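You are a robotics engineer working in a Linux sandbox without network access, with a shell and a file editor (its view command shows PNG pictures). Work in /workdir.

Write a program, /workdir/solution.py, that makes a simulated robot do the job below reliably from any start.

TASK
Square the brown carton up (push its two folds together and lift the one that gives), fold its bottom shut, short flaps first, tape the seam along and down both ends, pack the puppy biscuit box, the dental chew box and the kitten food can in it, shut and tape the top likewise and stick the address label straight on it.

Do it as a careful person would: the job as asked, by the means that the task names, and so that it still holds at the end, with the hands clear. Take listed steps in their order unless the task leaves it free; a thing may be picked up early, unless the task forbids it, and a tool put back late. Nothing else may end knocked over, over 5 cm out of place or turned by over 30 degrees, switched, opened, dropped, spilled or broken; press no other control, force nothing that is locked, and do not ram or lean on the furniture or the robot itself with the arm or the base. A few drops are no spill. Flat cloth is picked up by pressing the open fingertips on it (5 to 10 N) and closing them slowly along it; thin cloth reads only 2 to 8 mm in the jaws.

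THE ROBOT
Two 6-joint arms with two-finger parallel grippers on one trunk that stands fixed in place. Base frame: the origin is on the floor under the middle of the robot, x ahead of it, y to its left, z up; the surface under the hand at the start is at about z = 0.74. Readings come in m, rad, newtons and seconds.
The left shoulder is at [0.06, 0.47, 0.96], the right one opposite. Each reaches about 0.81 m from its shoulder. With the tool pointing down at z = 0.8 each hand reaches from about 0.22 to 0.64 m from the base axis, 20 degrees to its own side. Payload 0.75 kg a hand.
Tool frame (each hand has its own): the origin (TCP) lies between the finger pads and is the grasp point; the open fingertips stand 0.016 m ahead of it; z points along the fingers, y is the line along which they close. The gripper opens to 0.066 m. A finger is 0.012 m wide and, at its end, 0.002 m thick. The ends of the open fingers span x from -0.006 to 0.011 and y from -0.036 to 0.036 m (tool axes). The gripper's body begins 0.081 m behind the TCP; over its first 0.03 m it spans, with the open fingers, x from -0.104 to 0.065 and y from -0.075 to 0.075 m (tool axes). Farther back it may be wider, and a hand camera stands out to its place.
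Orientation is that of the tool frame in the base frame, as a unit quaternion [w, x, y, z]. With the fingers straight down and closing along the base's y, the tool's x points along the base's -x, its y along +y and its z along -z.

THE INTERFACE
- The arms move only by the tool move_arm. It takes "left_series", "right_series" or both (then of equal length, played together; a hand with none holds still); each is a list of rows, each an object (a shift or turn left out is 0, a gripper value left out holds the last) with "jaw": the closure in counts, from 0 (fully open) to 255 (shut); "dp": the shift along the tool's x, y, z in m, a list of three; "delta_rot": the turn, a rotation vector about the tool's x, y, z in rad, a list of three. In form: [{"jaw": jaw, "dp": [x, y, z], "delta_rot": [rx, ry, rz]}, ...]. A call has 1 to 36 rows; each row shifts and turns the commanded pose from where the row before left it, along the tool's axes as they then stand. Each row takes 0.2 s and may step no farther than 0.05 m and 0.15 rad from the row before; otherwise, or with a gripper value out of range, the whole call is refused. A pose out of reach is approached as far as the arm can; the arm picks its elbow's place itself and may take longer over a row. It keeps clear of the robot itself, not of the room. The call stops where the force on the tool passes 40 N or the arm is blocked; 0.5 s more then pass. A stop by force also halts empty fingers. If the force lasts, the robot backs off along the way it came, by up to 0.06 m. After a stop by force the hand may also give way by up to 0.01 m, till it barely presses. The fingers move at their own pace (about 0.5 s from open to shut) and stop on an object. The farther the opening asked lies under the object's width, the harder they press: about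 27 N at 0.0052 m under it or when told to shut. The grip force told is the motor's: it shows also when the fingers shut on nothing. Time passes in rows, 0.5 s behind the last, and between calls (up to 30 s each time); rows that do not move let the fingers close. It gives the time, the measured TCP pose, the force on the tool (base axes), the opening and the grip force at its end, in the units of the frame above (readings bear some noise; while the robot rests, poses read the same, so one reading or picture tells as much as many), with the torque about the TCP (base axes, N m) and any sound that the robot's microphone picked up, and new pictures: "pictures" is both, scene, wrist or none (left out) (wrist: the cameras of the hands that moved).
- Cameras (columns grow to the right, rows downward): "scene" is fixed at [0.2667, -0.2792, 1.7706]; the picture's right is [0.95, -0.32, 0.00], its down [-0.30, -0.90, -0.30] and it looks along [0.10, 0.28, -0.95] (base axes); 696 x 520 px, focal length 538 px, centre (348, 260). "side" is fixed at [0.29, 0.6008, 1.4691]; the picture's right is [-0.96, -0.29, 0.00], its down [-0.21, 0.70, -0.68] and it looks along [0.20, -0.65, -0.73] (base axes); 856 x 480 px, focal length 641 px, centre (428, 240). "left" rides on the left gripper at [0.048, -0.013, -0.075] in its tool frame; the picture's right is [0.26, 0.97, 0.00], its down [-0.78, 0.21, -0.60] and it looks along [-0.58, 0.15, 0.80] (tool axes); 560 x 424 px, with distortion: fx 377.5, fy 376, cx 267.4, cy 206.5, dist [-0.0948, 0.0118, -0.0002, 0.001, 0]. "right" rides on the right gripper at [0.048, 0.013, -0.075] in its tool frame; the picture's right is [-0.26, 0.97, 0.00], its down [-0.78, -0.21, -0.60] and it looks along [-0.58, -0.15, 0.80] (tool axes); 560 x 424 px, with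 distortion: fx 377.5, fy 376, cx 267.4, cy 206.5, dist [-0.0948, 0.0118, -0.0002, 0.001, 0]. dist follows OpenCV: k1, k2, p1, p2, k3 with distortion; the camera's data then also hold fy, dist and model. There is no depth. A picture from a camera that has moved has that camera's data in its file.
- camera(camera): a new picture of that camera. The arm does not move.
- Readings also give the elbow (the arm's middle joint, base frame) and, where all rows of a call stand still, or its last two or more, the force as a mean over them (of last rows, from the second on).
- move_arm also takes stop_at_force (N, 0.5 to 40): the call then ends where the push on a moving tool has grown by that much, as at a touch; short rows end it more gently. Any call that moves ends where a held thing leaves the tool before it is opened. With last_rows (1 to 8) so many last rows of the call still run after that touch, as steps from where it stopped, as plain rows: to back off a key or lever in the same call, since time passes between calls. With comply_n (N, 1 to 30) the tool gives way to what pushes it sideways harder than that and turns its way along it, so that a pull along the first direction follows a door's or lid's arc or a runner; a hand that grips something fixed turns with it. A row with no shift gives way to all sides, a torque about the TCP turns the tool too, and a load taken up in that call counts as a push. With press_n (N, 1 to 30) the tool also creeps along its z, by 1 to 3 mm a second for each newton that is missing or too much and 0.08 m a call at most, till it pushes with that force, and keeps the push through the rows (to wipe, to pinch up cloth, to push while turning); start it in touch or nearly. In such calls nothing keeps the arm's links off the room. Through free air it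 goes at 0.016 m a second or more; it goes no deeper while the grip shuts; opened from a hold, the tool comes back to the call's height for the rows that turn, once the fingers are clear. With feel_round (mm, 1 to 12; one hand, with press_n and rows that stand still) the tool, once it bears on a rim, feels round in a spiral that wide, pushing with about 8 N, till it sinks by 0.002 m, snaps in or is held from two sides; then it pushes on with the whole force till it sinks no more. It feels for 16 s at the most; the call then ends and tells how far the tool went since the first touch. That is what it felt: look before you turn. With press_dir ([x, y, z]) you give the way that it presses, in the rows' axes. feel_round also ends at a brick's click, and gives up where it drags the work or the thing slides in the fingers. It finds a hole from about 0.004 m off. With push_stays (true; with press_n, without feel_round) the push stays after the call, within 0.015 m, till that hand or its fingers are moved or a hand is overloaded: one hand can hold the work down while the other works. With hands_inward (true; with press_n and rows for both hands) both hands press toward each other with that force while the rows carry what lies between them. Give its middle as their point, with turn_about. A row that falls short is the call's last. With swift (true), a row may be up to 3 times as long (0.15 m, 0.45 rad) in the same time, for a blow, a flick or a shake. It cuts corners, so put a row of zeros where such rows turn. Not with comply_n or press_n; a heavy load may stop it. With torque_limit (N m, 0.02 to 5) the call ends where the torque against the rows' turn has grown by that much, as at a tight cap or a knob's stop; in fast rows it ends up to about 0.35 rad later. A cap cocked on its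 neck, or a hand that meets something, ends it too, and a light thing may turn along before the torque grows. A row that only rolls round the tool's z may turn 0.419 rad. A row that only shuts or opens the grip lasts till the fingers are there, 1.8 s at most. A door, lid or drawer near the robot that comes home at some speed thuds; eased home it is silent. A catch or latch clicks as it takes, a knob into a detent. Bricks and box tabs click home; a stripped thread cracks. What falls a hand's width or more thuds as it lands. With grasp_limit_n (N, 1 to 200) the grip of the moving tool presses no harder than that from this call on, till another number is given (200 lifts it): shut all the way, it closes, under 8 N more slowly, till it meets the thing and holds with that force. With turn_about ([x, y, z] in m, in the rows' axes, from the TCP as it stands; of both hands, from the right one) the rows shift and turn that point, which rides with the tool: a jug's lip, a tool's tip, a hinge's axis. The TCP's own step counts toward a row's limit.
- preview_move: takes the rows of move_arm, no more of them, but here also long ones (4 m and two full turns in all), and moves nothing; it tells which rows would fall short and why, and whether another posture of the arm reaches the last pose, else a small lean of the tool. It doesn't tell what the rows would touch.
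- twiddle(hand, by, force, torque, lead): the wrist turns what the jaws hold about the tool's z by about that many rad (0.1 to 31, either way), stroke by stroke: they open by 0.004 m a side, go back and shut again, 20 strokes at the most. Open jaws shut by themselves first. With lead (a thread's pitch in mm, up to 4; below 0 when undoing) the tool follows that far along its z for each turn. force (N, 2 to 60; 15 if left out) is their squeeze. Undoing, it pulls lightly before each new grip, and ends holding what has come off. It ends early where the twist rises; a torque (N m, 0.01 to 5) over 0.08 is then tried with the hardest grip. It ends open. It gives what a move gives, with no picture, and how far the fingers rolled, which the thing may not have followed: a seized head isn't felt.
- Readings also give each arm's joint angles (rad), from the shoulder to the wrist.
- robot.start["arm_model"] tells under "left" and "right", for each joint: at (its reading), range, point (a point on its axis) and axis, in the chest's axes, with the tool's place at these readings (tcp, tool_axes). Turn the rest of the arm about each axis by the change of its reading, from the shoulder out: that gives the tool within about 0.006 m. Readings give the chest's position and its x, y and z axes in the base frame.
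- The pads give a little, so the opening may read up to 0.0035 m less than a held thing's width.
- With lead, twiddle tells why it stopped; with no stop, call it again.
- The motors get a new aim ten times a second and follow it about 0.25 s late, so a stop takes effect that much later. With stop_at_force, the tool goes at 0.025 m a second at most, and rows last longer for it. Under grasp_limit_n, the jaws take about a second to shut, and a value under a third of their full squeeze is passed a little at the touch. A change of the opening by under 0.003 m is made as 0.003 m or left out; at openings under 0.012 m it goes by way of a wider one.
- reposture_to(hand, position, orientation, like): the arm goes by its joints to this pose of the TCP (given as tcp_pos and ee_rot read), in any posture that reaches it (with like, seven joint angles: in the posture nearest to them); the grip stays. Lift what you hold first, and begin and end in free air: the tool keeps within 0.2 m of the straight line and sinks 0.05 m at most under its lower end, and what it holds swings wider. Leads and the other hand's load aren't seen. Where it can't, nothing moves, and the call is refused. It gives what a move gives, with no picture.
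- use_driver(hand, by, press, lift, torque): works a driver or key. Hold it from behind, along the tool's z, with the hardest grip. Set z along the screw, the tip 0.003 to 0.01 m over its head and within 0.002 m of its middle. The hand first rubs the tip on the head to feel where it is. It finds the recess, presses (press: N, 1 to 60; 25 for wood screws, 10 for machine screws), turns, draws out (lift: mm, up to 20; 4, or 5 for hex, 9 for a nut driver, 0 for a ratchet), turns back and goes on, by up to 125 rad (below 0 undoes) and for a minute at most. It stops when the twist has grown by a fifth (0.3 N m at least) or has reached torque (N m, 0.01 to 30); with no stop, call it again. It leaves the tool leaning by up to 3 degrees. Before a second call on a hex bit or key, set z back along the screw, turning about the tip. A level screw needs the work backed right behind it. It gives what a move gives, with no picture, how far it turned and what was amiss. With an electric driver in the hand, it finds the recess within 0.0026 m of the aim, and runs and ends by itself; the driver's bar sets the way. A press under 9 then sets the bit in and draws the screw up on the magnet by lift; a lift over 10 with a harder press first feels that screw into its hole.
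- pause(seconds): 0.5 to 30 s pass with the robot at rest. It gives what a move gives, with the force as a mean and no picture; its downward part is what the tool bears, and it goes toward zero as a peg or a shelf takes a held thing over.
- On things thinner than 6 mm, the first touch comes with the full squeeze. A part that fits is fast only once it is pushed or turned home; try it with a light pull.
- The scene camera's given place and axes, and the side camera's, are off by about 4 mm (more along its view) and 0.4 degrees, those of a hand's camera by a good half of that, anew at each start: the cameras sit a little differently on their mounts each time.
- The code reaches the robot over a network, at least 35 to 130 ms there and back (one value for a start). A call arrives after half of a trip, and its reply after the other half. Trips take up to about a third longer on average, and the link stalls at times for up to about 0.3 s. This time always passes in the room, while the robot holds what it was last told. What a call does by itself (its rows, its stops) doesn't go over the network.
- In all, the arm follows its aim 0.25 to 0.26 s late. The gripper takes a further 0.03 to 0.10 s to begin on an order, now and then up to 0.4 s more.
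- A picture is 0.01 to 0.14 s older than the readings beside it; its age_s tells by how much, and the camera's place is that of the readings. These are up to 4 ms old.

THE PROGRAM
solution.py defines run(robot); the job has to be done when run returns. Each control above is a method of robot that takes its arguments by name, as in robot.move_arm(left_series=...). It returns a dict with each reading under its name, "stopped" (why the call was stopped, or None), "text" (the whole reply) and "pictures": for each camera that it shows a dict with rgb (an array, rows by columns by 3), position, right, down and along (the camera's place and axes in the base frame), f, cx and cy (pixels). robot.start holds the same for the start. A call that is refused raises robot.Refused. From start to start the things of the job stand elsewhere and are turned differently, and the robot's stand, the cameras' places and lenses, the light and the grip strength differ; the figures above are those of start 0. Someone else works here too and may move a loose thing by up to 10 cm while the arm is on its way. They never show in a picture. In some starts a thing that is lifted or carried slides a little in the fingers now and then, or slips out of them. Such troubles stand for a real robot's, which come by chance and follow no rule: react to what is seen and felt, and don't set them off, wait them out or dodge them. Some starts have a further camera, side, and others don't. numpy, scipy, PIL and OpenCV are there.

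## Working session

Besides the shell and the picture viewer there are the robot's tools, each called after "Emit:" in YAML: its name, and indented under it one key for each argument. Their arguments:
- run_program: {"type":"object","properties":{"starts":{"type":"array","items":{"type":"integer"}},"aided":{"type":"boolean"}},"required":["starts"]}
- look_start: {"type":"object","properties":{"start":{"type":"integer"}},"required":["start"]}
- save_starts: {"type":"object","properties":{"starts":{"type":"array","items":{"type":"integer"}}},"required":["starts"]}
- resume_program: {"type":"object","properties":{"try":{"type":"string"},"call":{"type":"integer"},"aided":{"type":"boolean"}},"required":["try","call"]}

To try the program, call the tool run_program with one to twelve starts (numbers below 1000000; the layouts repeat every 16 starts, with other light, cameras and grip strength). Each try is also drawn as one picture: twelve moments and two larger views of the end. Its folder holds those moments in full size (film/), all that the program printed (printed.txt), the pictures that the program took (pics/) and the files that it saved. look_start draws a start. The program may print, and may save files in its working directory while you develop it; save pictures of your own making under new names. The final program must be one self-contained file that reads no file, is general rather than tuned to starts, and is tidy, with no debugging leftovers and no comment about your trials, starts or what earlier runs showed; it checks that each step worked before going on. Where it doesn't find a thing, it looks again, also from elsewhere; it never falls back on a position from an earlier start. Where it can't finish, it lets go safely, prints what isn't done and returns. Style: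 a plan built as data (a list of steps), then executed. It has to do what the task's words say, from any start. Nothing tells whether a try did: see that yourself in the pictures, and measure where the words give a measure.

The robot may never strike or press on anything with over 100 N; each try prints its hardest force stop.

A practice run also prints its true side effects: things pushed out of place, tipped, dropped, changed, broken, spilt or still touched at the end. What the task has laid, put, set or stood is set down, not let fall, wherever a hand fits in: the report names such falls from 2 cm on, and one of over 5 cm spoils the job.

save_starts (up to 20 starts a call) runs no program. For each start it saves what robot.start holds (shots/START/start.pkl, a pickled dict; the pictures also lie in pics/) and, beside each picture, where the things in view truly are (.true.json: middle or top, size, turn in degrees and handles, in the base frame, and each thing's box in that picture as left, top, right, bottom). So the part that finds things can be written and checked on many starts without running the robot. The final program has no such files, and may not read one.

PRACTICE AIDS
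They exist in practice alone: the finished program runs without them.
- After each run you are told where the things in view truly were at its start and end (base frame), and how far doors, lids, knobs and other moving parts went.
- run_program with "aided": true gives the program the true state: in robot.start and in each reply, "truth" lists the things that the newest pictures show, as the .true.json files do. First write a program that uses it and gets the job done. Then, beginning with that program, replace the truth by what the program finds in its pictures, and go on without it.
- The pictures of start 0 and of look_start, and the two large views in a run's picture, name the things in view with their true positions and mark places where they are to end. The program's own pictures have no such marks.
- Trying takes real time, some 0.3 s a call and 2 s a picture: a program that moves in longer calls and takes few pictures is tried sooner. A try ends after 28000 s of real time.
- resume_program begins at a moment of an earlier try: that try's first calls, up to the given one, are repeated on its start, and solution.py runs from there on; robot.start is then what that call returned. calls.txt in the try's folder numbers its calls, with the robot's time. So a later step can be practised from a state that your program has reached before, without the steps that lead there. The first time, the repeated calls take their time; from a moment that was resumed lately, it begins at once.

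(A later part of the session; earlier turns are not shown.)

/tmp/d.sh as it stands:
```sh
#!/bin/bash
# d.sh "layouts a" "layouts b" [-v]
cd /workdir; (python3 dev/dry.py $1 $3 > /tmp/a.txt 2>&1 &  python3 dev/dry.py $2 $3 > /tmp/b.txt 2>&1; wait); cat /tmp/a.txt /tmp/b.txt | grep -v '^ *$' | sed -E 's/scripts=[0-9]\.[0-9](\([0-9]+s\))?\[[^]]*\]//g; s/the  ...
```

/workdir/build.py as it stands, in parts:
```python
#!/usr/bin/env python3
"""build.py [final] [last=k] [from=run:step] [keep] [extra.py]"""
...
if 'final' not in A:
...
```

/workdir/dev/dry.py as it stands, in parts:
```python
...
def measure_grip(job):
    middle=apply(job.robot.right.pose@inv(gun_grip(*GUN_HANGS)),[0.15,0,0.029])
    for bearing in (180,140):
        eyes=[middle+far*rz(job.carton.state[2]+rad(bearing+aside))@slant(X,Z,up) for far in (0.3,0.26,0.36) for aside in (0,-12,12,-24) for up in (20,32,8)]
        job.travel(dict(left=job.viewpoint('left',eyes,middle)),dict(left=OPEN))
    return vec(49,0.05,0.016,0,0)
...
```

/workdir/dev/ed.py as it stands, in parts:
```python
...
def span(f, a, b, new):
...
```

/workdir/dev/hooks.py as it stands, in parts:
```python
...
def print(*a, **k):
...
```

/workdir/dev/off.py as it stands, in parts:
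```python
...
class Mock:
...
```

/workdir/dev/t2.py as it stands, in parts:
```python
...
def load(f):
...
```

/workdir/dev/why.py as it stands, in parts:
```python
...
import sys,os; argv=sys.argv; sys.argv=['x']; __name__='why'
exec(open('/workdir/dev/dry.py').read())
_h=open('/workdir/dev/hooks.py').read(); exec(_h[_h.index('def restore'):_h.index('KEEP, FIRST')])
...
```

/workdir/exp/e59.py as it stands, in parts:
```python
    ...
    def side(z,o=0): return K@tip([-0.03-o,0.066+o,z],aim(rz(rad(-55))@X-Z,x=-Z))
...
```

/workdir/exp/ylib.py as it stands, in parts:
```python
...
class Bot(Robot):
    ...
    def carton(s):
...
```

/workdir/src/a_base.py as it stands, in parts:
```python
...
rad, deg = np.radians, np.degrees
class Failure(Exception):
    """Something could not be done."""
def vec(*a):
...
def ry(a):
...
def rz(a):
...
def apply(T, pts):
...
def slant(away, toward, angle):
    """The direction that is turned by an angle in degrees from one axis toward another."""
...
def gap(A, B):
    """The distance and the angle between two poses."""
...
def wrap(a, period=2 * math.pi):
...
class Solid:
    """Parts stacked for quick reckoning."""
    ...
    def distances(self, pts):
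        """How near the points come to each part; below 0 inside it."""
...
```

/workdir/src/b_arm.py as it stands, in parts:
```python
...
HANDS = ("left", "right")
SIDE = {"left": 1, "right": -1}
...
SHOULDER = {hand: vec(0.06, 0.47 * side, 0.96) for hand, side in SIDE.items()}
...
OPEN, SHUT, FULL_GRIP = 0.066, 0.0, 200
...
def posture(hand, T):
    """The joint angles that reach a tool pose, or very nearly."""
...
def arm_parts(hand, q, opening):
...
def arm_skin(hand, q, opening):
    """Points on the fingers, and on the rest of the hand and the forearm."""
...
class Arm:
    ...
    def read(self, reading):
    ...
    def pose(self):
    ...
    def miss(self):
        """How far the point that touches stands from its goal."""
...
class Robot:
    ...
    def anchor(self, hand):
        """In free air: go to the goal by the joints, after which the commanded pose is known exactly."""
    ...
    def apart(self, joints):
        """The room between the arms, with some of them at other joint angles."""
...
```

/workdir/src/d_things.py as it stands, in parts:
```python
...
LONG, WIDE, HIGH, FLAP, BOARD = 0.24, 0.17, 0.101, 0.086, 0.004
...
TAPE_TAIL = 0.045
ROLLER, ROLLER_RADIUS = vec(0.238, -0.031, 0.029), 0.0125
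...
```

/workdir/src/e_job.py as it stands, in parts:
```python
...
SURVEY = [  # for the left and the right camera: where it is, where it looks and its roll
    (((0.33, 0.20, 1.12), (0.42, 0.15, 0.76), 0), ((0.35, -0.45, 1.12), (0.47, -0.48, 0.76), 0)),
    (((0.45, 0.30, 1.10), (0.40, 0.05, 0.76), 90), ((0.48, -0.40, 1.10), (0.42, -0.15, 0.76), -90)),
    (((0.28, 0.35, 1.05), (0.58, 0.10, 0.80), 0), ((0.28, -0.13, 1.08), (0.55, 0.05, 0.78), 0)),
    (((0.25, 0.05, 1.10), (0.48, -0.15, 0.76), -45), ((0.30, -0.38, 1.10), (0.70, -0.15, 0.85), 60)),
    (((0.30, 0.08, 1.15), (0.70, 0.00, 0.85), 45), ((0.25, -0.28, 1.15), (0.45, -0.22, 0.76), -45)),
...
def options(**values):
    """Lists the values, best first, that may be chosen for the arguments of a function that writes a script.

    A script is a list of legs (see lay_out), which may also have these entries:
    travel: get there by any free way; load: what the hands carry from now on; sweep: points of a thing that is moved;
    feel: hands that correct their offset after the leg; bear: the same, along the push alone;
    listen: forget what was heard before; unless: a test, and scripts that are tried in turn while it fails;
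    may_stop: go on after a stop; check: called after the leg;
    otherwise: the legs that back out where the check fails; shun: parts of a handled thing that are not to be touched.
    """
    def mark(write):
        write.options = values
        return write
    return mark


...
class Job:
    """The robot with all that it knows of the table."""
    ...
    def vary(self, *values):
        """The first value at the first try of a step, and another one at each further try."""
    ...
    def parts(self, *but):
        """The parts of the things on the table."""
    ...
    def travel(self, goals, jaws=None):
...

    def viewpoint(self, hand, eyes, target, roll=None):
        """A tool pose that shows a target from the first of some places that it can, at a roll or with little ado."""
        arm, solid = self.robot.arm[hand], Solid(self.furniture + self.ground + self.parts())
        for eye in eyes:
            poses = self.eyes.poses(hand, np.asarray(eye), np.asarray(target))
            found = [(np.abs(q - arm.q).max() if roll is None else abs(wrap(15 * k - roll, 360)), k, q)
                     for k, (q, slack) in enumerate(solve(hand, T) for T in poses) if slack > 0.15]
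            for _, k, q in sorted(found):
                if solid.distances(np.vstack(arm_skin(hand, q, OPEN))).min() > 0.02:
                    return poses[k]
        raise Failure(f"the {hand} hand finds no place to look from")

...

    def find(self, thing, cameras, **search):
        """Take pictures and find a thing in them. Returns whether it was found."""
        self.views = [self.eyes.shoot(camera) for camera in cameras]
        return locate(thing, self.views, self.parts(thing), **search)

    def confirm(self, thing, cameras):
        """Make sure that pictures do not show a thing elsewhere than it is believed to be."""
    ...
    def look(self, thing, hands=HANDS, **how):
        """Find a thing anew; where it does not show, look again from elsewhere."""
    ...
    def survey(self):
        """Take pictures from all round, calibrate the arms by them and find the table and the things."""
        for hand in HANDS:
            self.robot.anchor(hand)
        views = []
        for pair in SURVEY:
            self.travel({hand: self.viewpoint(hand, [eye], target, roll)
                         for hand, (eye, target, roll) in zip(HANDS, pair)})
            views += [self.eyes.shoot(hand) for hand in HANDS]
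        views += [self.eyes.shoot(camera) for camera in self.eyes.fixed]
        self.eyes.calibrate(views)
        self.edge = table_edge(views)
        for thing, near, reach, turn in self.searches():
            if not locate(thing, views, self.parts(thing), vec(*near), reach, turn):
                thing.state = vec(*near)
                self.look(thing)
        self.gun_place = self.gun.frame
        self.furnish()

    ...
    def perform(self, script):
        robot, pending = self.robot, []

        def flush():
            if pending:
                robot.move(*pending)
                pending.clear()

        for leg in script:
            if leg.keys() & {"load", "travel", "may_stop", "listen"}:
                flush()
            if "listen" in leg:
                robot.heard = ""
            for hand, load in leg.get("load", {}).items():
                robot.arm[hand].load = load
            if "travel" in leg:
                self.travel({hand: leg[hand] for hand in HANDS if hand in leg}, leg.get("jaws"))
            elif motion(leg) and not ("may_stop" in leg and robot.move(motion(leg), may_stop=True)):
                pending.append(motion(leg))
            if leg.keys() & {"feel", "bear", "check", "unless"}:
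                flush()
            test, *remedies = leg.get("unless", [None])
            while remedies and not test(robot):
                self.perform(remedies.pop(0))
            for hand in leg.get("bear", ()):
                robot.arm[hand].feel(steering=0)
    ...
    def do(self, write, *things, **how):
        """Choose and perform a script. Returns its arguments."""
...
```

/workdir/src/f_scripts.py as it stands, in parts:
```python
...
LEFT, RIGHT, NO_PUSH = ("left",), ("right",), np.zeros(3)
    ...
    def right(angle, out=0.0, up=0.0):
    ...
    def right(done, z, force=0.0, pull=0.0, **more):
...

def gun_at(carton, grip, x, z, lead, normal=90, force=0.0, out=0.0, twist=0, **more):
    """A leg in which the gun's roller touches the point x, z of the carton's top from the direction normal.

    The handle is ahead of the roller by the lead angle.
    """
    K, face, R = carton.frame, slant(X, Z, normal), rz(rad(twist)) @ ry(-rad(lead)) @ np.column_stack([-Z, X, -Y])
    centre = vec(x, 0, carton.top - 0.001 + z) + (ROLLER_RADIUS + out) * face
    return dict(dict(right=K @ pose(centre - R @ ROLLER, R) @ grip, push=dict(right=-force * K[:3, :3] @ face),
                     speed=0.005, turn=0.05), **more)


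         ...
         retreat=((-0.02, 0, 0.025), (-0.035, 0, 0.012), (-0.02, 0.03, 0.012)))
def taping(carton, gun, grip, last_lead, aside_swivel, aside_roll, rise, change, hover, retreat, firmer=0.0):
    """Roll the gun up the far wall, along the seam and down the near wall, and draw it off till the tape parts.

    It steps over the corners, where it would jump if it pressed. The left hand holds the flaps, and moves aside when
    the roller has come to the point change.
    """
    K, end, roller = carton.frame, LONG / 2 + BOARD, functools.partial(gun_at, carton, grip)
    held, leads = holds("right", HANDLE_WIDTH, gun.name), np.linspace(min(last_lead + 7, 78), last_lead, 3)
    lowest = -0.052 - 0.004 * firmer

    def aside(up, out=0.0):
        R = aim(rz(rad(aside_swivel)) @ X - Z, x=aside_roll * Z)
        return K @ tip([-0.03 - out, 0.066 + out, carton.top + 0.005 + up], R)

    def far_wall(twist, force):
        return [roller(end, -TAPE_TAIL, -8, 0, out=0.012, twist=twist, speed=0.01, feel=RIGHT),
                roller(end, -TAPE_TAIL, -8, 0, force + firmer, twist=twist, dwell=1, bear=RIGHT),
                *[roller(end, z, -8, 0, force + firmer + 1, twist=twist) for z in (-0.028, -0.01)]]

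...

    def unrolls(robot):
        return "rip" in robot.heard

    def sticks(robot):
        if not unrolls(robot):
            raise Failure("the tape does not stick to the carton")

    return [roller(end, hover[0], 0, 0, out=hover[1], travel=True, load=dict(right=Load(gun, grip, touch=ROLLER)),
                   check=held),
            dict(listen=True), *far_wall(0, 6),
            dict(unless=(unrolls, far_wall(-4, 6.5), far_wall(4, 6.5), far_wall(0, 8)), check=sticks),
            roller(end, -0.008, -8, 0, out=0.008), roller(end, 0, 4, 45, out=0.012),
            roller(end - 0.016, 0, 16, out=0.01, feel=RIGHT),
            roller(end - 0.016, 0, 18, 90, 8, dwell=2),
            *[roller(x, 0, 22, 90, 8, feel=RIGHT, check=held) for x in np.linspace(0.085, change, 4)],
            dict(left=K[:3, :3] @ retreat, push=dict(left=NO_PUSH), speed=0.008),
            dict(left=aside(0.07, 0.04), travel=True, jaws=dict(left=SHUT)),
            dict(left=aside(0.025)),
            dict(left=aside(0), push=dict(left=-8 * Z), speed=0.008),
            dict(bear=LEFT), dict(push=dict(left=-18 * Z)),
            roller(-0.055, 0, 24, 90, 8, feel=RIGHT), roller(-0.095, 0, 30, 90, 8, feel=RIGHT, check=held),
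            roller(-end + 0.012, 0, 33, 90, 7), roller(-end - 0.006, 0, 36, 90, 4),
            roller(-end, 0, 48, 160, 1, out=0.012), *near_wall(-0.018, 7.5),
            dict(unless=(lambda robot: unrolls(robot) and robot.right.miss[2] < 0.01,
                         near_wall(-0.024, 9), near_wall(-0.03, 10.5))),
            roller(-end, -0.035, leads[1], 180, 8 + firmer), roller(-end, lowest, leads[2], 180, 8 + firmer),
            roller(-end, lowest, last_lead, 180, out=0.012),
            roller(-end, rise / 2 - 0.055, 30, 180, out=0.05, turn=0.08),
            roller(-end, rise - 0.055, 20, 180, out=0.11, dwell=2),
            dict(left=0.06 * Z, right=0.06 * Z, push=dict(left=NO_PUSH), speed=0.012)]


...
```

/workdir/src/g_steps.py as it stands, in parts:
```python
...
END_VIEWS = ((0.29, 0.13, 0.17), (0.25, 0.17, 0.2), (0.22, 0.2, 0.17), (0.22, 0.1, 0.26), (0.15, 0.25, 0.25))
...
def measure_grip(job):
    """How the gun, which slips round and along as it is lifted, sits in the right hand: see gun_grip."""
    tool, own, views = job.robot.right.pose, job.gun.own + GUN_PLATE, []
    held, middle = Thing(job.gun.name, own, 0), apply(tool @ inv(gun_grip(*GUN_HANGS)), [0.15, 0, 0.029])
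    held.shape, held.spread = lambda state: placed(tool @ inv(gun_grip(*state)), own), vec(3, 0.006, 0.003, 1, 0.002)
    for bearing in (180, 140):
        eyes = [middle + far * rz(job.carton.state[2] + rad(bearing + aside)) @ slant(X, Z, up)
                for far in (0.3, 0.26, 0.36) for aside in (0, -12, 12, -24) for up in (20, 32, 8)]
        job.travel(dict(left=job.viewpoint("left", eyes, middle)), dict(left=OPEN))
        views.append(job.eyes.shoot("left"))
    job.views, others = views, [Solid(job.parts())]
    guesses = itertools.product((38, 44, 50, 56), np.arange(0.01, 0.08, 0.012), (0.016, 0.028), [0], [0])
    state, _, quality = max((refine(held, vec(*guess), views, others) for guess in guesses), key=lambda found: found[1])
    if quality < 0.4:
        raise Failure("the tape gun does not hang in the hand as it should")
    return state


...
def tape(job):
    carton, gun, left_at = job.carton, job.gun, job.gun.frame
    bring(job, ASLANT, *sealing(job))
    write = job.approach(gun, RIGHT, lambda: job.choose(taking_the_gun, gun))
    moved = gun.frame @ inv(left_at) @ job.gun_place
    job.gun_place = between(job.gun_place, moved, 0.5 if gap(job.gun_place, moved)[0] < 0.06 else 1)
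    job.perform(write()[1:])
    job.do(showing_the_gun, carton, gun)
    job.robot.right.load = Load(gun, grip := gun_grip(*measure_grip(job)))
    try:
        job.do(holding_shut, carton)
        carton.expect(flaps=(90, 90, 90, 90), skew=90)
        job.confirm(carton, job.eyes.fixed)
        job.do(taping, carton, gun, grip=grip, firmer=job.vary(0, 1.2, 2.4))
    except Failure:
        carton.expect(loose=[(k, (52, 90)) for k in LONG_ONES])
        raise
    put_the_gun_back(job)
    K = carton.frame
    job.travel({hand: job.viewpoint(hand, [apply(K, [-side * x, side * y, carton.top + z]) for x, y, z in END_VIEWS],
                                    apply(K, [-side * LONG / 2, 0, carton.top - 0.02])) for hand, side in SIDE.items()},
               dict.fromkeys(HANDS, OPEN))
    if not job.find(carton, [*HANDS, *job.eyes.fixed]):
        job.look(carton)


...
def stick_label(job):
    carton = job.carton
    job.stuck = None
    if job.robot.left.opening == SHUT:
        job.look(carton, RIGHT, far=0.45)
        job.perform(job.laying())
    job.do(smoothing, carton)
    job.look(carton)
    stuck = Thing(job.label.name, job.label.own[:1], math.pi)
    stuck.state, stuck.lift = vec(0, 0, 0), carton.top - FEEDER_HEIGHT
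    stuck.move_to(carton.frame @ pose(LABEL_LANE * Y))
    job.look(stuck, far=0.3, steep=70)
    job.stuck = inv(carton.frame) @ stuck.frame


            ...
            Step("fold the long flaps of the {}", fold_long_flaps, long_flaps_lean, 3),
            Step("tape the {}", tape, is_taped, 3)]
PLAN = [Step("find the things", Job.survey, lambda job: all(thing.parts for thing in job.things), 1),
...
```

```bash
cd /workdir; cp -r src /tmp/src_141; cat > /tmp/e1.py <<'EOF'
import sys; sys.path.insert(0,'dev'); from ed import *
# --- viewpoints
span(E,'    def viewpoint(self','    def find(self','''    def viewpoint(self, hand, beside, eyes, target, roll=None):
        """A tool pose that shows a target from the first of some places that it can, at a roll or with little ado."""
        arm, solid = self.robot.arm[hand], Solid(self.furniture + self.ground + self.parts() + beside)
        for eye in eyes:
            poses = self.eyes.poses(hand, np.asarray(eye), np.asarray(target))
            found = [(np.abs(q - arm.q).max() if roll is None else abs(wrap(15 * k - roll, 360)), k, q)
                     for k, (q, slack) in enumerate(solve(hand, T) for T in poses) if slack > 0.15]
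            for _, k, q in sorted(found):
                if solid.distances(np.vstack(arm_skin(hand, q, OPEN))).min() > 0.02:
                    return poses[k]
        raise Failure(f"the {hand} hand finds no place to look from")

    def face(self, **wishes):
        """Take hands to viewpoints that are clear of each other. Each wish is the eyes, the target and maybe a roll."""
        arms, goals = self.robot.arm, {}
        beside = [part for hand, arm in arms.items() if hand not in wishes for part in arm.parts(arm.q)]
        for hand, wish in wishes.items():
            goals[hand] = self.viewpoint(hand, beside, *wish)
            beside = arm_parts(hand, posture(hand, goals[hand]), OPEN)
        self.travel(goals, {hand: OPEN for hand in goals if not arms[hand].load.thing})

    def watch(self, target, hands=HANDS, far=0.36, swing=0, steep=52):
        """Turn the hands' cameras on a point, each from its own side or swung round from there."""
        def eyes(hand):
            x, y, _ = SHOULDER[hand] - target
            return [target + far * more * rz(math.atan2(y, x) - SIDE[hand] * rad(round_)) @ slant(X, Z, steep + up)
                    for more in (1, 1.3, 1.7) for round_ in (swing, swing / 2, 20, 0) for up in (0, 12, -12)]

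        self.face(**{hand: (eyes(hand), target) for hand in hands})

''')
sub(E,'''            self.travel({hand: self.viewpoint(hand, [eye], target, roll)
                         for hand, (eye, target, roll) in zip(HANDS, pair)})
''','''            self.face(**{hand: ([eye], target, roll) for hand, (eye, target, roll) in zip(HANDS, pair)})
''')
sub(G,'''job.travel(dict(left=job.viewpoint("left", eyes, middle)), dict(left=OPEN))''','job.face(left=(eyes, middle))')
span(G,'    job.travel({hand: job.viewpoint(hand, [apply(K','    if not job.find(carton, [*HANDS','''    job.face(**{hand: (apply(K, [(-side * x, side * y, carton.top + z) for x, y, z in END_VIEWS]),
                       apply(K, [-side * LONG / 2, 0, carton.top - 0.02])) for hand, side in SIDE.items()})
''')
sub(G,'job.look(stuck, far=0.3, steep=70)','job.look(stuck, far=0.33, steep=60)')
sub('dev/dry.py',"job.travel(dict(left=job.viewpoint('left',eyes,middle)),dict(left=OPEN))","job.face(left=(eyes,middle))")
# --- confirm in tape
sub(G,'''        job.confirm(carton, job.eyes.fixed)
        job.do(taping, carton, gun, grip=grip, firmer=job.vary(0, 1.2, 2.4))
''','''        job.confirm(copy.deepcopy(carton), job.eyes.fixed)
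        job.do(taping, carton, gun, grip=grip, firmer=job.vary(0, 1.2, 1.2, 2.4), lane=job.vary(0, -0.006, 0.008, 0))
''')
sub(G,'tape, is_taped, 3)]','tape, is_taped, 4)]')
# --- veer
sub(E,'''    listen: forget what was heard before; unless: a test, and scripts that are tried in turn while it fails;
    may_stop: go on after a stop; check: called after the leg;
    otherwise: the legs that back out where the check fails; shun: parts of a handled thing that are not to be touched.
''','''    veer: what is added to the hands' offsets; listen: forget what was heard before; may_stop: go on after a stop;
    unless: a test, and scripts that are tried in turn while it fails; check: called after the leg;
    otherwise: the legs that back out where the check fails; shun: parts of a handled thing that are not to be touched.
''')
sub(E,'{"load", "travel", "may_stop", "listen"}','{"load", "travel", "may_stop", "listen", "veer"}')
sub(E,'''                robot.arm[hand].load = load
''','''                robot.arm[hand].load = load
            for hand, shift in leg.get("veer", {}).items():
                robot.arm[hand].offset = robot.arm[hand].offset + shift
''')
span(F,'def gun_at(','    return dict(dict(right=K @ pose(centre','''def gun_at(carton, grip, x, z, lead, normal=90, force=0.0, out=0.0, y=0.0, **more):
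    """A leg in which the gun's roller touches the point x, y, z of the carton's top from the direction normal.

    The handle is ahead of the roller by the lead angle.
    """
    K, face, R = carton.frame, slant(X, Z, normal), ry(-rad(lead)) @ np.column_stack([-Z, X, -Y])
    centre = vec(x, y, carton.top - 0.001 + z) + (ROLLER_RADIUS + out) * face
''')
sub(F,'hover, retreat, firmer=0.0):','hover, retreat, firmer=0.0, lane=0.0):')
sub(F,'''    the roller has come to the point change.
    """
    K, end, roller = carton.frame, LONG / 2 + BOARD, functools.partial(gun_at, carton, grip)
''','''    the roller has come to the point change. Where no tape is heard to unroll on a wall, it tries to either side.
    """
    K, end, roller = carton.frame, LONG / 2 + BOARD, functools.partial(gun_at, carton, grip, y=lane)
''')
span(F,'    def far_wall(twist','    def unrolls(','''    def far_wall(veer, force):
        y = lane + veer - 0.006
        return [roller(end, -TAPE_TAIL, -8, 0, out=0.012, y=y, speed=0.01, feel=RIGHT),
                roller(end, -TAPE_TAIL, -8, 0, force + firmer, y=y, dwell=1, bear=RIGHT),
                dict(listen=True), *[roller(end, z, -8, 0, force + firmer + 1, y=y) for z in (-0.028, -0.01)]]

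    def near_wall(z, force, veer=0.0):
        return [roller(-end, z, leads[0], 180, out=0.012, feel=() if veer else RIGHT, dwell=0 if veer else 6),
                dict(veer=dict(right=veer * K[:3, 1]), dwell=4) if veer else {},
                roller(-end, z, leads[0], 180, force + firmer, listen=True, dwell=1)]

''')
sub(F,'''            dict(listen=True), *far_wall(0, 6),
            dict(unless=(unrolls, far_wall(-4, 6.5), far_wall(4, 6.5), far_wall(0, 8)), check=sticks),
            roller(end, -0.008, -8, 0, out=0.008),''','''            *far_wall(0, 6),
            dict(unless=(unrolls, far_wall(-0.014, 6), far_wall(0.012, 6), far_wall(0, 8)), check=sticks),
            roller(end, -0.008, -8, 0, out=0.008),''')
sub(F,'near_wall(-0.024, 9), near_wall(-0.03, 10.5))),','near_wall(-0.022, 8.5, 0.015), near_wall(-0.022, 8.5, -0.03), near_wall(-0.03, 10.5, 0.015))),')
EOF
python3 /tmp/e1.py; grep -n "def parts(self, \*but" -A6 src/e_job.py; sed -n '/^class Carton/,/^def gun/p' src/d_things.py
```

```text
72:    def parts(self, *but):
73-        """The parts of the things on the table."""
74-        but += tuple(arm.load.thing for arm in self.robot.arm.values())
75-        return [part for thing in self.things if thing not in but for guess in [thing] + thing.doubts
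76-                for part in guess.parts]
77-
78-    def travel(self, goals, jaws=None):
class Carton(Thing):
    """The state is x, y, yaw, the angle between its walls and the angles of the upper flaps.

    Walls and flaps are counted round from the +x end, so the even ones are the short ones.
    """

    def __init__(self):
        super().__init__("brown carton", None, 2 * math.pi, 0.42)
        self.stance, self.loose = "lying", ()
        self.spread = vec(0.008, 0.008, 0.06, 0, 0, 0, 0, 0)

    @property
    def middle(self):
        """The height of the middle of the walls while it stands."""
        return LONG_HINGE + (FLAP if self.stance == "on flaps" else BOARD / 2)

    @property
    def top(self):
        """The height of its shut top."""
        return self.middle + LONG_HINGE + BOARD / 2

    def body(self, state):
        if self.stance != "lying":
            return shifted(spot(*state[:3]), self.middle * Z)
        return spot(*state[:3]) @ pose(R=rx(math.pi / 2)) @ pose(WIDE / 2 * rz(state[3])[:, 0] + BOARD * Y)

    def shape(self, state):
        a, b = LONG / 2 * X, WIDE / 2 * rz(state[3])[:, 0]
        lower, parts = math.pi / 2 if self.stance == "on bottom" else 0, []
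        for k, (centre, along) in enumerate(((a, b), (b, -a), (-a, -b), (-b, a))):
            half = np.linalg.norm(along)
            wall = pose(centre, rz(math.atan2(along[1], along[0]))) @ pose(-BOARD / 2 * Y)
            parts.append(Part(wall, vec(half, BOARD / 2, HIGH / 2), "card", False))
            for up, angle in ((1, state[4 + k]), (-1, lower)):
                hinge = wall @ pose(up * (LONG_HINGE if k % 2 else SHORT_HINGE) * Z, rx(-up * angle))
                parts.append(Part(hinge @ pose(up * FLAP / 2 * Z), vec(half - 0.003, BOARD / 2, FLAP / 2), "card", False))
        return placed(self.body(state), parts)

    def flap(self, k, angle=None):
        """The part that is an upper flap, as it stands or at an angle in degrees."""
        return self.shape(self.state if angle is None else np.where(np.arange(8) == 4 + k, rad(angle), self.state))[3 * k + 1]

    def expect(self, flaps=None, skew=None, loose=()):
        """Tell the angles (degrees) that it should have now, and for some of them the others that they may have."""
        if flaps is not None:
            self.state[4:] = rad(flaps)
        if skew is not None:
            self.state[3] = rad(skew)
        self.loose, self.spread[3:] = loose, 0
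        for k, _ in loose:
            self.spread[k] = 0.06 if k == 3 else 0.12

    def surrounds(self, point):
        x, y, _ = apply(inv(self.frame), point)
        return self.stance == "on bottom" and abs(x) < LONG / 2 and abs(y) < WIDE / 2

    def variants(self, state):
        return [[np.where(np.arange(8) == k, rad(angle), state) for angle in angles] for k, angles in self.loose
                if angles]


def gun():
```

```bash
cd /workdir; cat > /tmp/e2.py <<'EOF'
import sys; sys.path.insert(0,'dev'); from ed import *
sub(G,'''        job.confirm(copy.deepcopy(carton), job.eyes.fixed)
''','''        seen_closely = carton.state.copy()
        job.confirm(carton, job.eyes.fixed)
        carton.state = seen_closely
''')
span(F,'    def near_wall(z','    def unrolls(','''    def near_wall(z, force, **more):
        return [roller(-end, z, leads[0], 180, out=0.012, dwell=6, **more),
                roller(-end, z, leads[0], 180, force + firmer, listen=True, dwell=1)]

    def again(z, force, veer):
        return [roller(-end, z, leads[0], 180, out=0.012), *near_wall(z, force, veer=dict(right=veer * K[:3, 1]))]

''')
sub(F,'*near_wall(-0.018, 7.5),','*near_wall(-0.018, 7.5, feel=RIGHT),')
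sub(F,'near_wall(-0.022, 8.5, 0.015), near_wall(-0.022, 8.5, -0.03), near_wall(-0.03, 10.5, 0.015))),','again(-0.022, 8.5, 0.015), again(-0.022, 8.5, -0.03), again(-0.03, 10.5, 0.015))),')
EOF
python3 /tmp/e2.py; cat dev/near.py; python3 dev/near.py '14[01]_*' | cut -c1-230 | head -70
```

```text
import re,glob,sys
for run in sorted(sum([glob.glob('/workdir/runs/'+g) for g in sys.argv[1:]],[])):
    L=open(run+'/log.txt').read().split('\n'); prev=None
    for i,l in enumerate(L):
        m=re.match(r'STEP (\d+)',l)
        if m: step=int(m[1])
        if 'plan taping' in l: plan=l[13:].strip()
        if l.startswith('  grip'): grip=re.search(r'\] (\[.*?\] \S+ sw\S+)',l)[1]+' '+re.search(r'handle(\S+) centre(\S+)',l).expand(r'\1\2')
        m=re.search(r'g\[\d+\] goal\[(-1[34]\d),(-?\d+),(-[123]\d)\] m\[(.*?)\] true\[(.*?)\] off\[(.*?)\] p([1-9]\d?) F(\S+) w\d+ lm\S+ ?(.*)',l)
        if m: print(run.split('/')[-1].replace('_start','.')+f':{step}',f'g[{m[1]},{m[2]},{m[3]}] m[{m[4]}] t[{m[5]}] p{m[7]} F{m[8]}','RIP' if 'rip' in m[9] else '---', '| next', 'RIP' if 'rip' in L[i+1] else '', grip, plan[:40])
141.201:5 g[-130,1,-18] m[-1,-1,6] t[-130,-8,-26] p8 F[-10,2,-6] RIP | next RIP [54,3,16] 47.9 sw1.1 [0,4,8][-2,4,7] 0.0
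141.201:12 g[-134,4,-18] m[7,0,4] t[-134,8,-22] p8 F[-8,3,-5] RIP | next RIP [48,4,14] 43.3 sw2.1 [2,4,6][-1,5,5] 0.3 last_lead:62 rise:0.09 change:0.06
141.202:5 g[-135,0,-18] m[-4,1,2] t[-131,-2,-14] p7 F[-12,2,-5] RIP | next RIP [63,2,16] 40.2 sw0.8 [-2,-1,4][-5,0,3] 0.0
141.204:5 g[-132,-2,-18] m[-1,-1,2] t[-131,-1,-31] p8 F[-11,3,-5] RIP | next RIP [60,1,16] 48.3 sw0.3 [1,-4,1][-3,-3,-1] 0.0 hover:(-0.01, 0.025)
141.204:12 g[-138,-4,-18] m[4,-3,4] t[-134,-3,-33] p7 F[-9,4,-5] RIP | next RIP [62,3,21] 49.0 sw-0.7 [-3,0,1][-6,-2,0] 0.3 last_lead:62 rise:0.09 change:0.06
141.205:5 g[-138,-2,-18] m[0,-1,6] t[-130,-1,-20] p8 F[-11,4,-5] RIP | next RIP [54,2,20] 43.4 sw0.3 [-4,-1,1][-5,-1,-1] 0.0
141.205:12 g[-140,-3,-18] m[7,0,8] t[-134,-5,-37] p8 F[-8,3,-5] RIP | next RIP [58,1,19] 45.2 sw0.4 [-4,0,3][-5,-2,2] 0.3 last_lead:56 rise:0.09 change:0.03
141.206:5 g[-133,-1,-18] m[2,0,3] t[-131,-8,-19] p8 F[-11,3,-4] RIP | next RIP [56,2,17] 49.1 sw0.1 [-4,0,3][-5,0,2] 0.0
141.206:12 g[-139,-1,-18] m[7,-1,3] t[-134,1,-19] p7 F[-7,3,-5] RIP | next RIP [54,1,17] 42.1 sw0.8 [-1,-1,2][-3,0,2] 0.3 last_lead:56 rise:0.09 change:0.03
141.208:5 g[-132,-4,-18] m[-2,-1,6] t[-132,-15,-22] p7 F[-10,1,-5] --- | next  [47,0,17] 48.1 sw-0.0 [-5,2,5][-4,1,4] 0.0
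141.208:5 g[-134,-3,-24] m[1,-1,5] t[-132,-17,-32] p9 F[-12,3,-5] --- | next  [47,0,17] 48.1 sw-0.0 [-5,2,5][-4,1,4] 0.0
141.208:5 g[-136,-4,-30] m[5,-2,5] t[-133,-16,-40] p10 F[-11,3,-4] --- | next  [47,0,17] 48.1 sw-0.0 [-5,2,5][-4,1,4] 0.0
141.208:5 g[-137,-6,-18] m[1,-2,5] t[-132,-18,-19] p9 F[-12,2,-5] --- | next  [46,3,16] 46.8 sw-0.2 [-7,4,4][-6,3,4] 0.0
141.208:5 g[-139,-4,-24] m[5,-3,4] t[-133,-17,-29] p10 F[-11,2,-6] --- | next  [46,3,16] 46.8 sw-0.2 [-7,4,4][-6,3,4] 0.0
141.208:5 g[-142,-4,-30] m[10,-5,6] t[-134,-24,-36] p12 F[-11,3,-5] --- | next  [46,3,16] 46.8 sw-0.2 [-7,4,4][-6,3,4] 0.0
141.208:5 g[-135,-4,-18] m[-1,-1,6] t[-131,-14,-23] p10 F[-12,3,-5] --- | next  [46,0,19] 46.5 sw0.9 [-3,4,8][-5,3,7] 0.0
141.208:5 g[-142,-2,-24] m[9,-4,6] t[-133,-20,-33] p11 F[-11,4,-6] --- | next  [46,0,19] 46.5 sw0.9 [-3,4,8][-5,3,7] 0.0
141.208:5 g[-143,-2,-30] m[11,-6,5] t[-134,-23,-43] p13 F[-11,3,-5] --- | next  [46,0,19] 46.5 sw0.9 [-3,4,8][-5,3,7] 0.0
141.210:5 g[-140,-2,-18] m[7,-4,1] t[-131,1,-12] p7 F[-9,2,-5] RIP | next RIP [48,1,17] 49.1 sw1.5 [-4,-5,0][-6,-4,-1] 0.0
141.210:12 g[-140,-5,-18] m[5,-2,4] t[-133,2,-13] p8 F[-9,2,-6] RIP | next RIP [52,4,16] 40.2 sw0.8 [-8,-3,0][-9,-2,-1] 0.3 last_lead:62 rise:0.09 change:0.045
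141.211:5 g[-139,-2,-18] m[20,-7,2] t[-135,5,-9] p8 F[-2,2,-5] --- | next  [32,3,10] 45.5 sw2.4 [-11,-6,1][-11,-7,1] 0.0
141.211:5 g[-139,-2,-24] m[24,-7,2] t[-131,5,-15] p9 F[-1,3,-6] --- | next  [32,3,10] 45.5 sw2.4 [-11,-6,1][-11,-7,1] 0.0
141.211:5 g[-139,-2,-30] m[26,-9,4] t[-129,2,-19] p10 F[-7,3,-6] RIP | next  [32,3,10] 45.5 sw2.4 [-11,-6,1][-11,-7,1] 0.0
141.211:12 g[-142,-4,-18] m[21,-3,3] t[-133,22,-2] p8 F[-6,4,-6] --- | next  [28,8,7] 44.3 sw2.3 [-13,-4,2][-13,-5,1] 0.3 last_lead:62 rise:0.09 change:0.045
141.211:12 g[-142,-4,-24] m[23,-3,5] t[-133,23,-7] p9 F[-7,3,-6] --- | next  [28,8,7] 44.3 sw2.3 [-13,-4,2][-13,-5,1] 0.3 last_lead:62 rise:0.09 change:0.045
141.211:12 g[-142,-4,-30] m[25,-4,6] t[-132,20,-15] p10 F[-9,3,-7] --- | next  [28,8,7] 44.3 sw2.3 [-13,-4,2][-13,-5,1] 0.3 last_lead:62 rise:0.09 change:0.045
141.211:12 g[-142,-5,-18] m[20,-3,0] t[-135,19,-8] p9 F[-7,3,-6] --- | next  [30,6,9] 44.4 sw2.5 [-10,-5,3][-10,-5,3] 0.3 last_lead:62 rise:0.09 change:0.045 
141.211:12 g[-142,-5,-24] m[22,-4,5] t[-134,14,-11] p10 F[-8,3,-5] --- | next  [30,6,9] 44.4 sw2.5 [-10,-5,3][-10,-5,3] 0.3 last_lead:62 rise:0.09 change:0.045 
141.211:12 g[-142,-5,-30] m[25,-4,8] t[-134,17,-18] p12 F[-9,3,-6] --- | next  [30,6,9] 44.4 sw2.5 [-10,-5,3][-10,-5,3] 0.3 last_lead:62 rise:0.09 change:0.045 
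141.211:12 g[-141,-4,-18] m[20,-2,5] t[-133,19,0] p10 F[-6,1,-5] --- | next  [28,5,9] 44.5 sw2.8 [-10,-5,1][-11,-4,1] 0.3 last_lead:56 rise:0.09 hover:(-0.01,
141.211:12 g[-141,-4,-24] m[23,-6,5] t[-133,17,-12] p11 F[-8,3,-6] --- | next  [28,5,9] 44.5 sw2.8 [-10,-5,1][-11,-4,1] 0.3 last_lead:56 rise:0.09 hover:(-0.01,
141.211:12 g[-141,-3,-30] m[27,-6,7] t[-133,18,-21] p13 F[-9,3,-6] --- | next RIP [28,5,9] 44.5 sw2.8 [-10,-5,1][-11,-4,1] 0.3 last_lead:56 rise:0.09 hover:(-0.01,
141.212:5 g[-132,0,-18] m[0,0,6] t[-131,-4,-13] p8 F[-10,2,-5] RIP | next RIP [53,5,18] 48.1 sw1.6 [-1,1,5][-4,2,3] 0.0
141.212:12 g[-135,-2,-18] m[7,-1,5] t[-132,-1,-18] p7 F[-8,2,-6] RIP | next RIP [47,2,17] 47.3 sw0.9 [1,-1,2][-1,-1,1] 0.3 last_lead:62 rise:0.09 change:0.03
141.213:12 g[-133,2,-18] m[5,-1,5] t[-134,-1,-26] p7 F[-8,1,-7] RIP | next RIP [57,2,19] 40.9 sw-0.2 [3,7,2][0,6,1] 0.3 last_lead:56 rise:0.09 change:0.045
141.214:5 g[-133,4,-18] m[6,-1,4] t[-130,-2,-15] p8 F[-9,3,-6] RIP | next RIP [51,2,24] 38.6 sw0.4 [5,10,5][4,9,4] 0.0
141.214:12 g[-131,5,-18] m[2,0,6] t[-133,2,-16] p7 F[-9,3,-5] RIP | next RIP [53,2,21] 39.0 sw0.7 [5,7,6][4,8,5] 0.4 last_lead:56 rise:0.09 change:0.045
141.215:5 g[-138,-1,-18] m[-2,0,3] t[-131,4,-9] p8 F[-11,3,-6] RIP | next RIP [61,5,19] 40.3 sw1.1 [-7,4,7][-9,5,5] 0.0
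141.215:12 g[-140,-2,-18] m[-1,0,5] t[-134,2,-19] p8 F[-9,2,-5] RIP | next RIP [64,2,20] 40.6 sw1.1 [-4,2,6][-7,4,5] 0.4 last_lead:56 rise:0.09 change:0.06
```

```bash
cd /workdir; cat > /tmp/e3.py <<'EOF'
import sys; sys.path.insert(0,'dev'); from ed import *
sub(F,'''robot.right.miss[2] < 0.01,
                         again(-0.022, 8.5, 0.015), again(-0.022, 8.5, -0.03), again(-0.03, 10.5, 0.015))),''','''robot.right.miss[2] < 0.01, [dict(bear=RIGHT), dict(dwell=3)],
                         again(-0.022, 8, 0.015), again(-0.022, 8, -0.03), again(-0.03, 9.5, 0.015))),''')
EOF
python3 /tmp/e3.py; sed -n '/^def taping/,/^def good_grip/p' src/f_scripts.py; (time LIM=6 /tmp/d.sh "0 1 2 3" "4 5 6 7") 2>&1 | tail -60
```

```text
def taping(carton, gun, grip, last_lead, aside_swivel, aside_roll, rise, change, hover, retreat, firmer=0.0, lane=0.0):
    """Roll the gun up the far wall, along the seam and down the near wall, and draw it off till the tape parts.

    It steps over the corners, where it would jump if it pressed. The left hand holds the flaps, and moves aside when
    the roller has come to the point change. Where no tape is heard to unroll on a wall, it tries to either side.
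    """
    K, end, roller = carton.frame, LONG / 2 + BOARD, functools.partial(gun_at, carton, grip, y=lane)
    held, leads = holds("right", HANDLE_WIDTH, gun.name), np.linspace(min(last_lead + 7, 78), last_lead, 3)
    lowest = -0.052 - 0.004 * firmer

    def aside(up, out=0.0):
        R = aim(rz(rad(aside_swivel)) @ X - Z, x=aside_roll * Z)
        return K @ tip([-0.03 - out, 0.066 + out, carton.top + 0.005 + up], R)

    def far_wall(veer, force):
        y = lane + veer - 0.006
        return [roller(end, -TAPE_TAIL, -8, 0, out=0.012, y=y, speed=0.01, feel=RIGHT),
                roller(end, -TAPE_TAIL, -8, 0, force + firmer, y=y, dwell=1, bear=RIGHT),
                dict(listen=True), *[roller(end, z, -8, 0, force + firmer + 1, y=y) for z in (-0.028, -0.01)]]

    def near_wall(z, force, **more):
        return [roller(-end, z, leads[0], 180, out=0.012, dwell=6, **more),
                roller(-end, z, leads[0], 180, force + firmer, listen=True, dwell=1)]

    def again(z, force, veer):
        return [roller(-end, z, leads[0], 180, out=0.012), *near_wall(z, force, veer=dict(right=veer * K[:3, 1]))]

    def unrolls(robot):
        return "rip" in robot.heard

    def sticks(robot):
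        if not unrolls(robot):
            raise Failure("the tape does not stick to the carton")

    return [roller(end, hover[0], 0, 0, out=hover[1], travel=True, load=dict(right=Load(gun, grip, touch=ROLLER)),
                   check=held),
            *far_wall(0, 6),
            dict(unless=(unrolls, far_wall(-0.014, 6), far_wall(0.012, 6), far_wall(0, 8)), check=sticks),
            roller(end, -0.008, -8, 0, out=0.008), roller(end, 0, 4, 45, out=0.012),
            roller(end - 0.016, 0, 16, out=0.01, feel=RIGHT),
            roller(end - 0.016, 0, 18, 90, 8, dwell=2),
            *[roller(x, 0, 22, 90, 8, feel=RIGHT, check=held) for x in np.linspace(0.085, change, 4)],
            dict(left=K[:3, :3] @ retreat, push=dict(left=NO_PUSH), speed=0.008),
            dict(left=aside(0.07, 0.04), travel=True, jaws=dict(left=SHUT)),
            dict(left=aside(0.025)),
            dict(left=aside(0), push=dict(left=-8 * Z), speed=0.008),
            dict(bear=LEFT), dict(push=dict(left=-18 * Z)),
            roller(-0.055, 0, 24, 90, 8, feel=RIGHT), roller(-0.095, 0, 30, 90, 8, feel=RIGHT, check=held),
            roller(-end + 0.012, 0, 33, 90, 7), roller(-end - 0.006, 0, 36, 90, 4),
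            roller(-end, 0, 48, 160, 1, out=0.012), *near_wall(-0.018, 7.5, feel=RIGHT),
            dict(unless=(lambda robot: unrolls(robot) and robot.right.miss[2] < 0.01, [dict(bear=RIGHT), dict(dwell=3)],
                         again(-0.022, 8, 0.015), again(-0.022, 8, -0.03), again(-0.03, 9.5, 0.015))),
            roller(-end, -0.035, leads[1], 180, 8 + firmer), roller(-end, lowest, leads[2], 180, 8 + firmer),
            roller(-end, lowest, last_lead, 180, out=0.012),
            roller(-end, rise / 2 - 0.055, 30, 180, out=0.05, turn=0.08),
            roller(-end, rise - 0.055, 20, 180, out=0.11, dwell=2),
            dict(left=0.06 * Z, right=0.06 * Z, push=dict(left=NO_PUSH), speed=0.012)]


def good_grip(good, turn, pitch, along=0.0):
== 0 gun [ 0.378 -0.544  0.08 ]
  end t 845 calls 217 cpu 65
== 1 gun [ 0.38  -0.537  0.067]
  end t 870 calls 222 cpu 65
== 2 gun [ 0.333 -0.575  0.248]
  square  
        sweep-tape gu -0.002@21(21-21); l-body-dental  -0.000@18(16-18); l-tips-dental  -0.005@3(3-12) /22
  end t 831 calls 212 cpu 79
== 3 gun [ 0.373 -0.55  -0.015]
  end t 848 calls 215 cpu 71
== 4 gun [ 0.396 -0.426  0.239]
  square  scripts=7836.0[along:0.035 left_tilt:15 right_til:25 slide:0.03]
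        l-jump 0.000@17(17-17); r-tips-tape gu -0.021@3(2-9); l-body-puppy b 0.006@18(18-18); l-body-kitten  0.006@6(3-16); r-body-tape gu 0.006@7(3-8); l-body-address 0.008@21(17-21) /22
  pack the puppy biscuit t=445 passing_over=4084.1[along:0.02 away:(-0.025, 0) y:-0.02]
        l-tips-address -0.011@3(1-4) /12
  end t 865 calls 224 cpu 87
== 5 gun [ 0.372 -0.547  0.117]
  end t 867 calls 219 cpu 68
== 6 gun [ 0.321 -0.594  0.316]
  turn the carton over   t=388 scripts=5489.6(7s)[to_x:0.42 to_y:-0.22 to_yaw:20 way:(-1, 166) left_tilt:(14, 22)]
        l-body-address -0.007@1(1-2) /20
  end t 866 calls 219 cpu 103
== 7 gun [ 0.421 -0.538  0.234]
  end t 835 calls 212 cpu 64

real	5m21.803s
user	9m54.978s
sys	0m1.047s
```

```bash
cd /workdir; cat > /tmp/sv.py <<'EOF'
exec(open('/workdir/dev/off.py').read())
for n in (0,4,7):
    m=Mock(n); job=Job(m)
    for h in HANDS: job.robot.anchor(h)
    for pair in SURVEY:
        old={h: job.viewpoint(h, [], [e], t, r) for h,(e,t,r) in zip(HANDS,pair)}
        job.face(**{h: ([e], t, r) for h,(e,t,r) in zip(HANDS,pair)})
        print(n,[round(max(gap(old[h], job.robot.arm[h].goal)),3) for h in HANDS], round(job.robot.apart({}),3))
EOF
python3 /tmp/sv.py; (time LIM=6 /tmp/d.sh "8 9 10 11" "12 13 14 15") 2>&1 | tail -60
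```

```text
0 [0.0, 0.0] 0.482
0 [0.0, 0.0] 0.571
0 [0.0, 0.0] 0.305
0 [0.0, 0.0] 0.183
0 [0.0, 0.0] 0.298
0 [0.0, 0.0] 0.09
0 [0.0, 0.0] 0.326
0 [0.0, 0.0] 0.495
4 [0.0, np.float64(0.0)] 0.48
4 [0.0, np.float64(0.0)] 0.572
4 [0.0, np.float64(0.0)] 0.303
4 [0.0, np.float64(0.0)] 0.18
4 [np.float64(0.0), np.float64(0.0)] 0.299
4 [0.0, np.float64(0.0)] 0.088
4 [0.0, np.float64(0.0)] 0.327
4 [0.0, np.float64(0.0)] 0.492
7 [np.float64(0.0), np.float64(0.0)] 0.482
7 [np.float64(0.0), np.float64(0.0)] 0.572
7 [np.float64(0.0), np.float64(0.0)] 0.305
7 [np.float64(0.0), np.float64(0.0)] 0.181
7 [np.float64(0.0), np.float64(0.0)] 0.3
7 [np.float64(0.0), np.float64(0.0)] 0.088
7 [np.float64(0.0), np.float64(0.0)] 0.328
7 [np.float64(0.0), np.float64(0.0)] 0.491
== 8 gun [ 0.449 -0.502  0.12 ]
  end t 864 calls 220 cpu 73
== 9 gun [ 0.354 -0.549  0.078]
  end t 856 calls 216 cpu 65
== 10 gun [ 0.336 -0.55   0.098]
  turn the carton over   t=376 scripts=5837.2(7s)[to_x:0.42 to_y:-0.19 to_yaw:10 way:(-1, 166) right_til:(8, 22)]
        l-body-address -0.010@1(1-2); l-q1 0.086@2(1-2) /20
  end t 849 calls 214 cpu 94
== 11 gun [ 0.4   -0.553  0.199]
  end t 839 calls 209 cpu 69
== 12 gun [ 0.344 -0.497  0.029]
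  pack the puppy biscuit t=458 passing_over=2049.1[along:0.02 away:(-0.025, 0) yaw:60]
        l-tips-address -0.011@3(1-4) /12
  end t 861 calls 219 cpu 83
== 13 gun [ 0.438 -0.537  0.111]
  pack the puppy biscuit t=428 passing_over=1012.6[pitch:28 along:-0.02 away:(-0.025, 0)]
        l-tips-address -0.009@4(1-4); l-q1 0.083@4(3-4) /12
  end t 838 calls 216 cpu 63
== 14 gun [ 0.347 -0.533 -0.005]
  square  scripts=1132.0(4s)[along:-0.02 slide:0.05]
        l-body-puppy b 0.002@18(15-18); r-tips-tape gu -0.003@3(3-5) /22
  end t 887 calls 224 cpu 82
== 15 gun [ 0.36  -0.505 -0.056]
  end t 848 calls 215 cpu 64

real	5m2.294s
user	9m48.727s
sys	0m0.946s
```

```bash
cd /workdir; ./build.py from=141_start208:5 last=5; ls runs | tail -14
```

```text
resume 141_start208 call 122
139_start100
140_start106
141_start201
141_start202
141_start204
141_start205
141_start206
141_start208
141_start210
141_start211
141_start212
141_start213
141_start214
141_start215
```

Emit:
resume_program:
  try: "141_start208"
  call: 122
  aided: true

```text
start 208: the program ran to its end; ended at 445 s after 57 calls; force stops 0; side effects: none; picture: runs/142_start208/film.png
truly, at the start (base frame, m): brown carton middle [0.46, -0.113, 0.742], turned -90.0 degrees; puppy biscuit box middle [0.445, 0.137, 0.759], turned -86.0 degrees; brown carton inside top [0.415, -0.113, 0.828], turned -90.0 degrees; dental chew box middle [0.316, 0.192, 0.756], turned 68.0 degrees; kitten food can middle [0.369, 0.095, 0.759], turned -88.0 degrees; address label middle [0.575, 0.147, 0.815], turned -90.0 degrees; brown carton left bottom flap middle [0.37, -0.077, 0.749], turned to 0.0 degrees (shut 90.0, open 0.0); brown carton front bottom flap middle [0.366, -0.113, 0.742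], turned to 0.0 degrees (shut 90.0, open 0.0); brown carton back bottom flap middle [0.366, -0.282, 0.752], turned to 0.0 degrees (shut 90.0, open 0.0); brown carton left wall middle [0.46, -0.077, 0.749], turned to 2.0 degrees (shut 90.0, open 0.0); orange ball middle [0.327, 0.301, 0.762], turned -90.0 degrees; brown carton back wall middle [0.46, -0.282, 0.752], turned to 178.0 degrees (shut 90.0, open 0.0); blue ball middle [0.389, 0.301, 0.762], turned -90.0 degrees; brown carton left top flap middle [0.55, -0.077, 0.749], turned to 0.0 degrees (shut 90.0, open 0.0); brown carton front top flap middle [0.554, -0.113, 0.742], turned to 0.0 degrees (shut 90.0, open 0.0); green ball middle [0.327, 0.363, 0.762], turned -90.0 degrees
truly, at the end (base frame, m): brown carton middle [0.331, -0.215, 0.876], turned -28.0 degrees; puppy biscuit box middle [0.445, 0.137, 0.759], turned -86.0 degrees; brown carton inside top [0.372, -0.138, 0.921], turned -28.0 degrees; dental chew box middle [0.316, 0.192, 0.756], turned 68.0 degrees; kitten food can middle [0.369, 0.095, 0.759], turned -88.0 degrees; address label middle [0.575, 0.147, 0.815], turned -90.0 degrees; brown carton left bottom flap middle [0.302, -0.101, 0.923], turned to 90.0 degrees (shut 90.0, open 0.0); brown carton left wall middle [0.264, -0.081, 0.876], turned to 89.8 degrees (shut 90.0, open 0.0); brown carton right bottom flap middle [0.442, -0.174, 0.923], turned to 90.0 degrees (shut 90.0, open 0.0); brown carton right wall middle [0.48, -0.194, 0.876], turned to 89.8 degrees (shut 90.0, open 0.0); brown carton back bottom flap middle [0.392, -0.099, 0.927], turned to 90.3 degrees (shut 90.0, open 0.0); brown carton front bottom flap middle [0.351, -0.176, 0.927], turned to 90.2 degrees (shut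 90.0, open 0.0); brown carton back wall middle [0.412, -0.061, 0.876], turned to 90.2 degrees (shut 90.0, open 0.0); brown carton right top flap middle [0.48, -0.195, 0.787], turned to -0.0 degrees (shut 90.0, open 0.0); brown carton left top flap middle [0.264, -0.081, 0.787], turned to 0.0 degrees (shut 90.0, open 0.0); red tape gun middle [0.466, -0.518, 0.769], turned 8.0 degrees
truly, parts that move: brown carton left bottom flap turns from 90 (shut) to 0 (open) degrees: 0 at the start, 0 to 137.3 on the way, 90 at the end; brown carton front bottom flap turns from 90 (shut) to 0 (open) degrees: 0 at the start, 0 to 90.3 on the way, 90.2 at the end; brown carton back bottom flap turns from 90 (shut) to 0 (open) degrees: 0 at the start, 0 to 90.3 on the way, 90.3 at the end; brown carton left wall turns from 90 (shut) to 0 (open) degrees: 2 at the start, 2 to 134.2 on the way, 89.8 at the end; brown carton back wall turns from 90 (shut) to 0 (open) degrees: 178 at the start, 45.8 to 178 on the way, 90.2 at the end; brown carton left top flap turns from 90 (shut) to 0 (open) degrees: 0 at the start, 0 to 0 on the way, 0 at the end; brown carton front top flap turns from 90 (shut) to 0 (open) degrees: 0 at the start, -0.8 to 7 on the way, -0.8 at the end; brown carton back top flap turns from 90 (shut) to 0 (open) degrees: 0 at the start, -0.9 to 3.4 on the way, 1.9 at the end
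```

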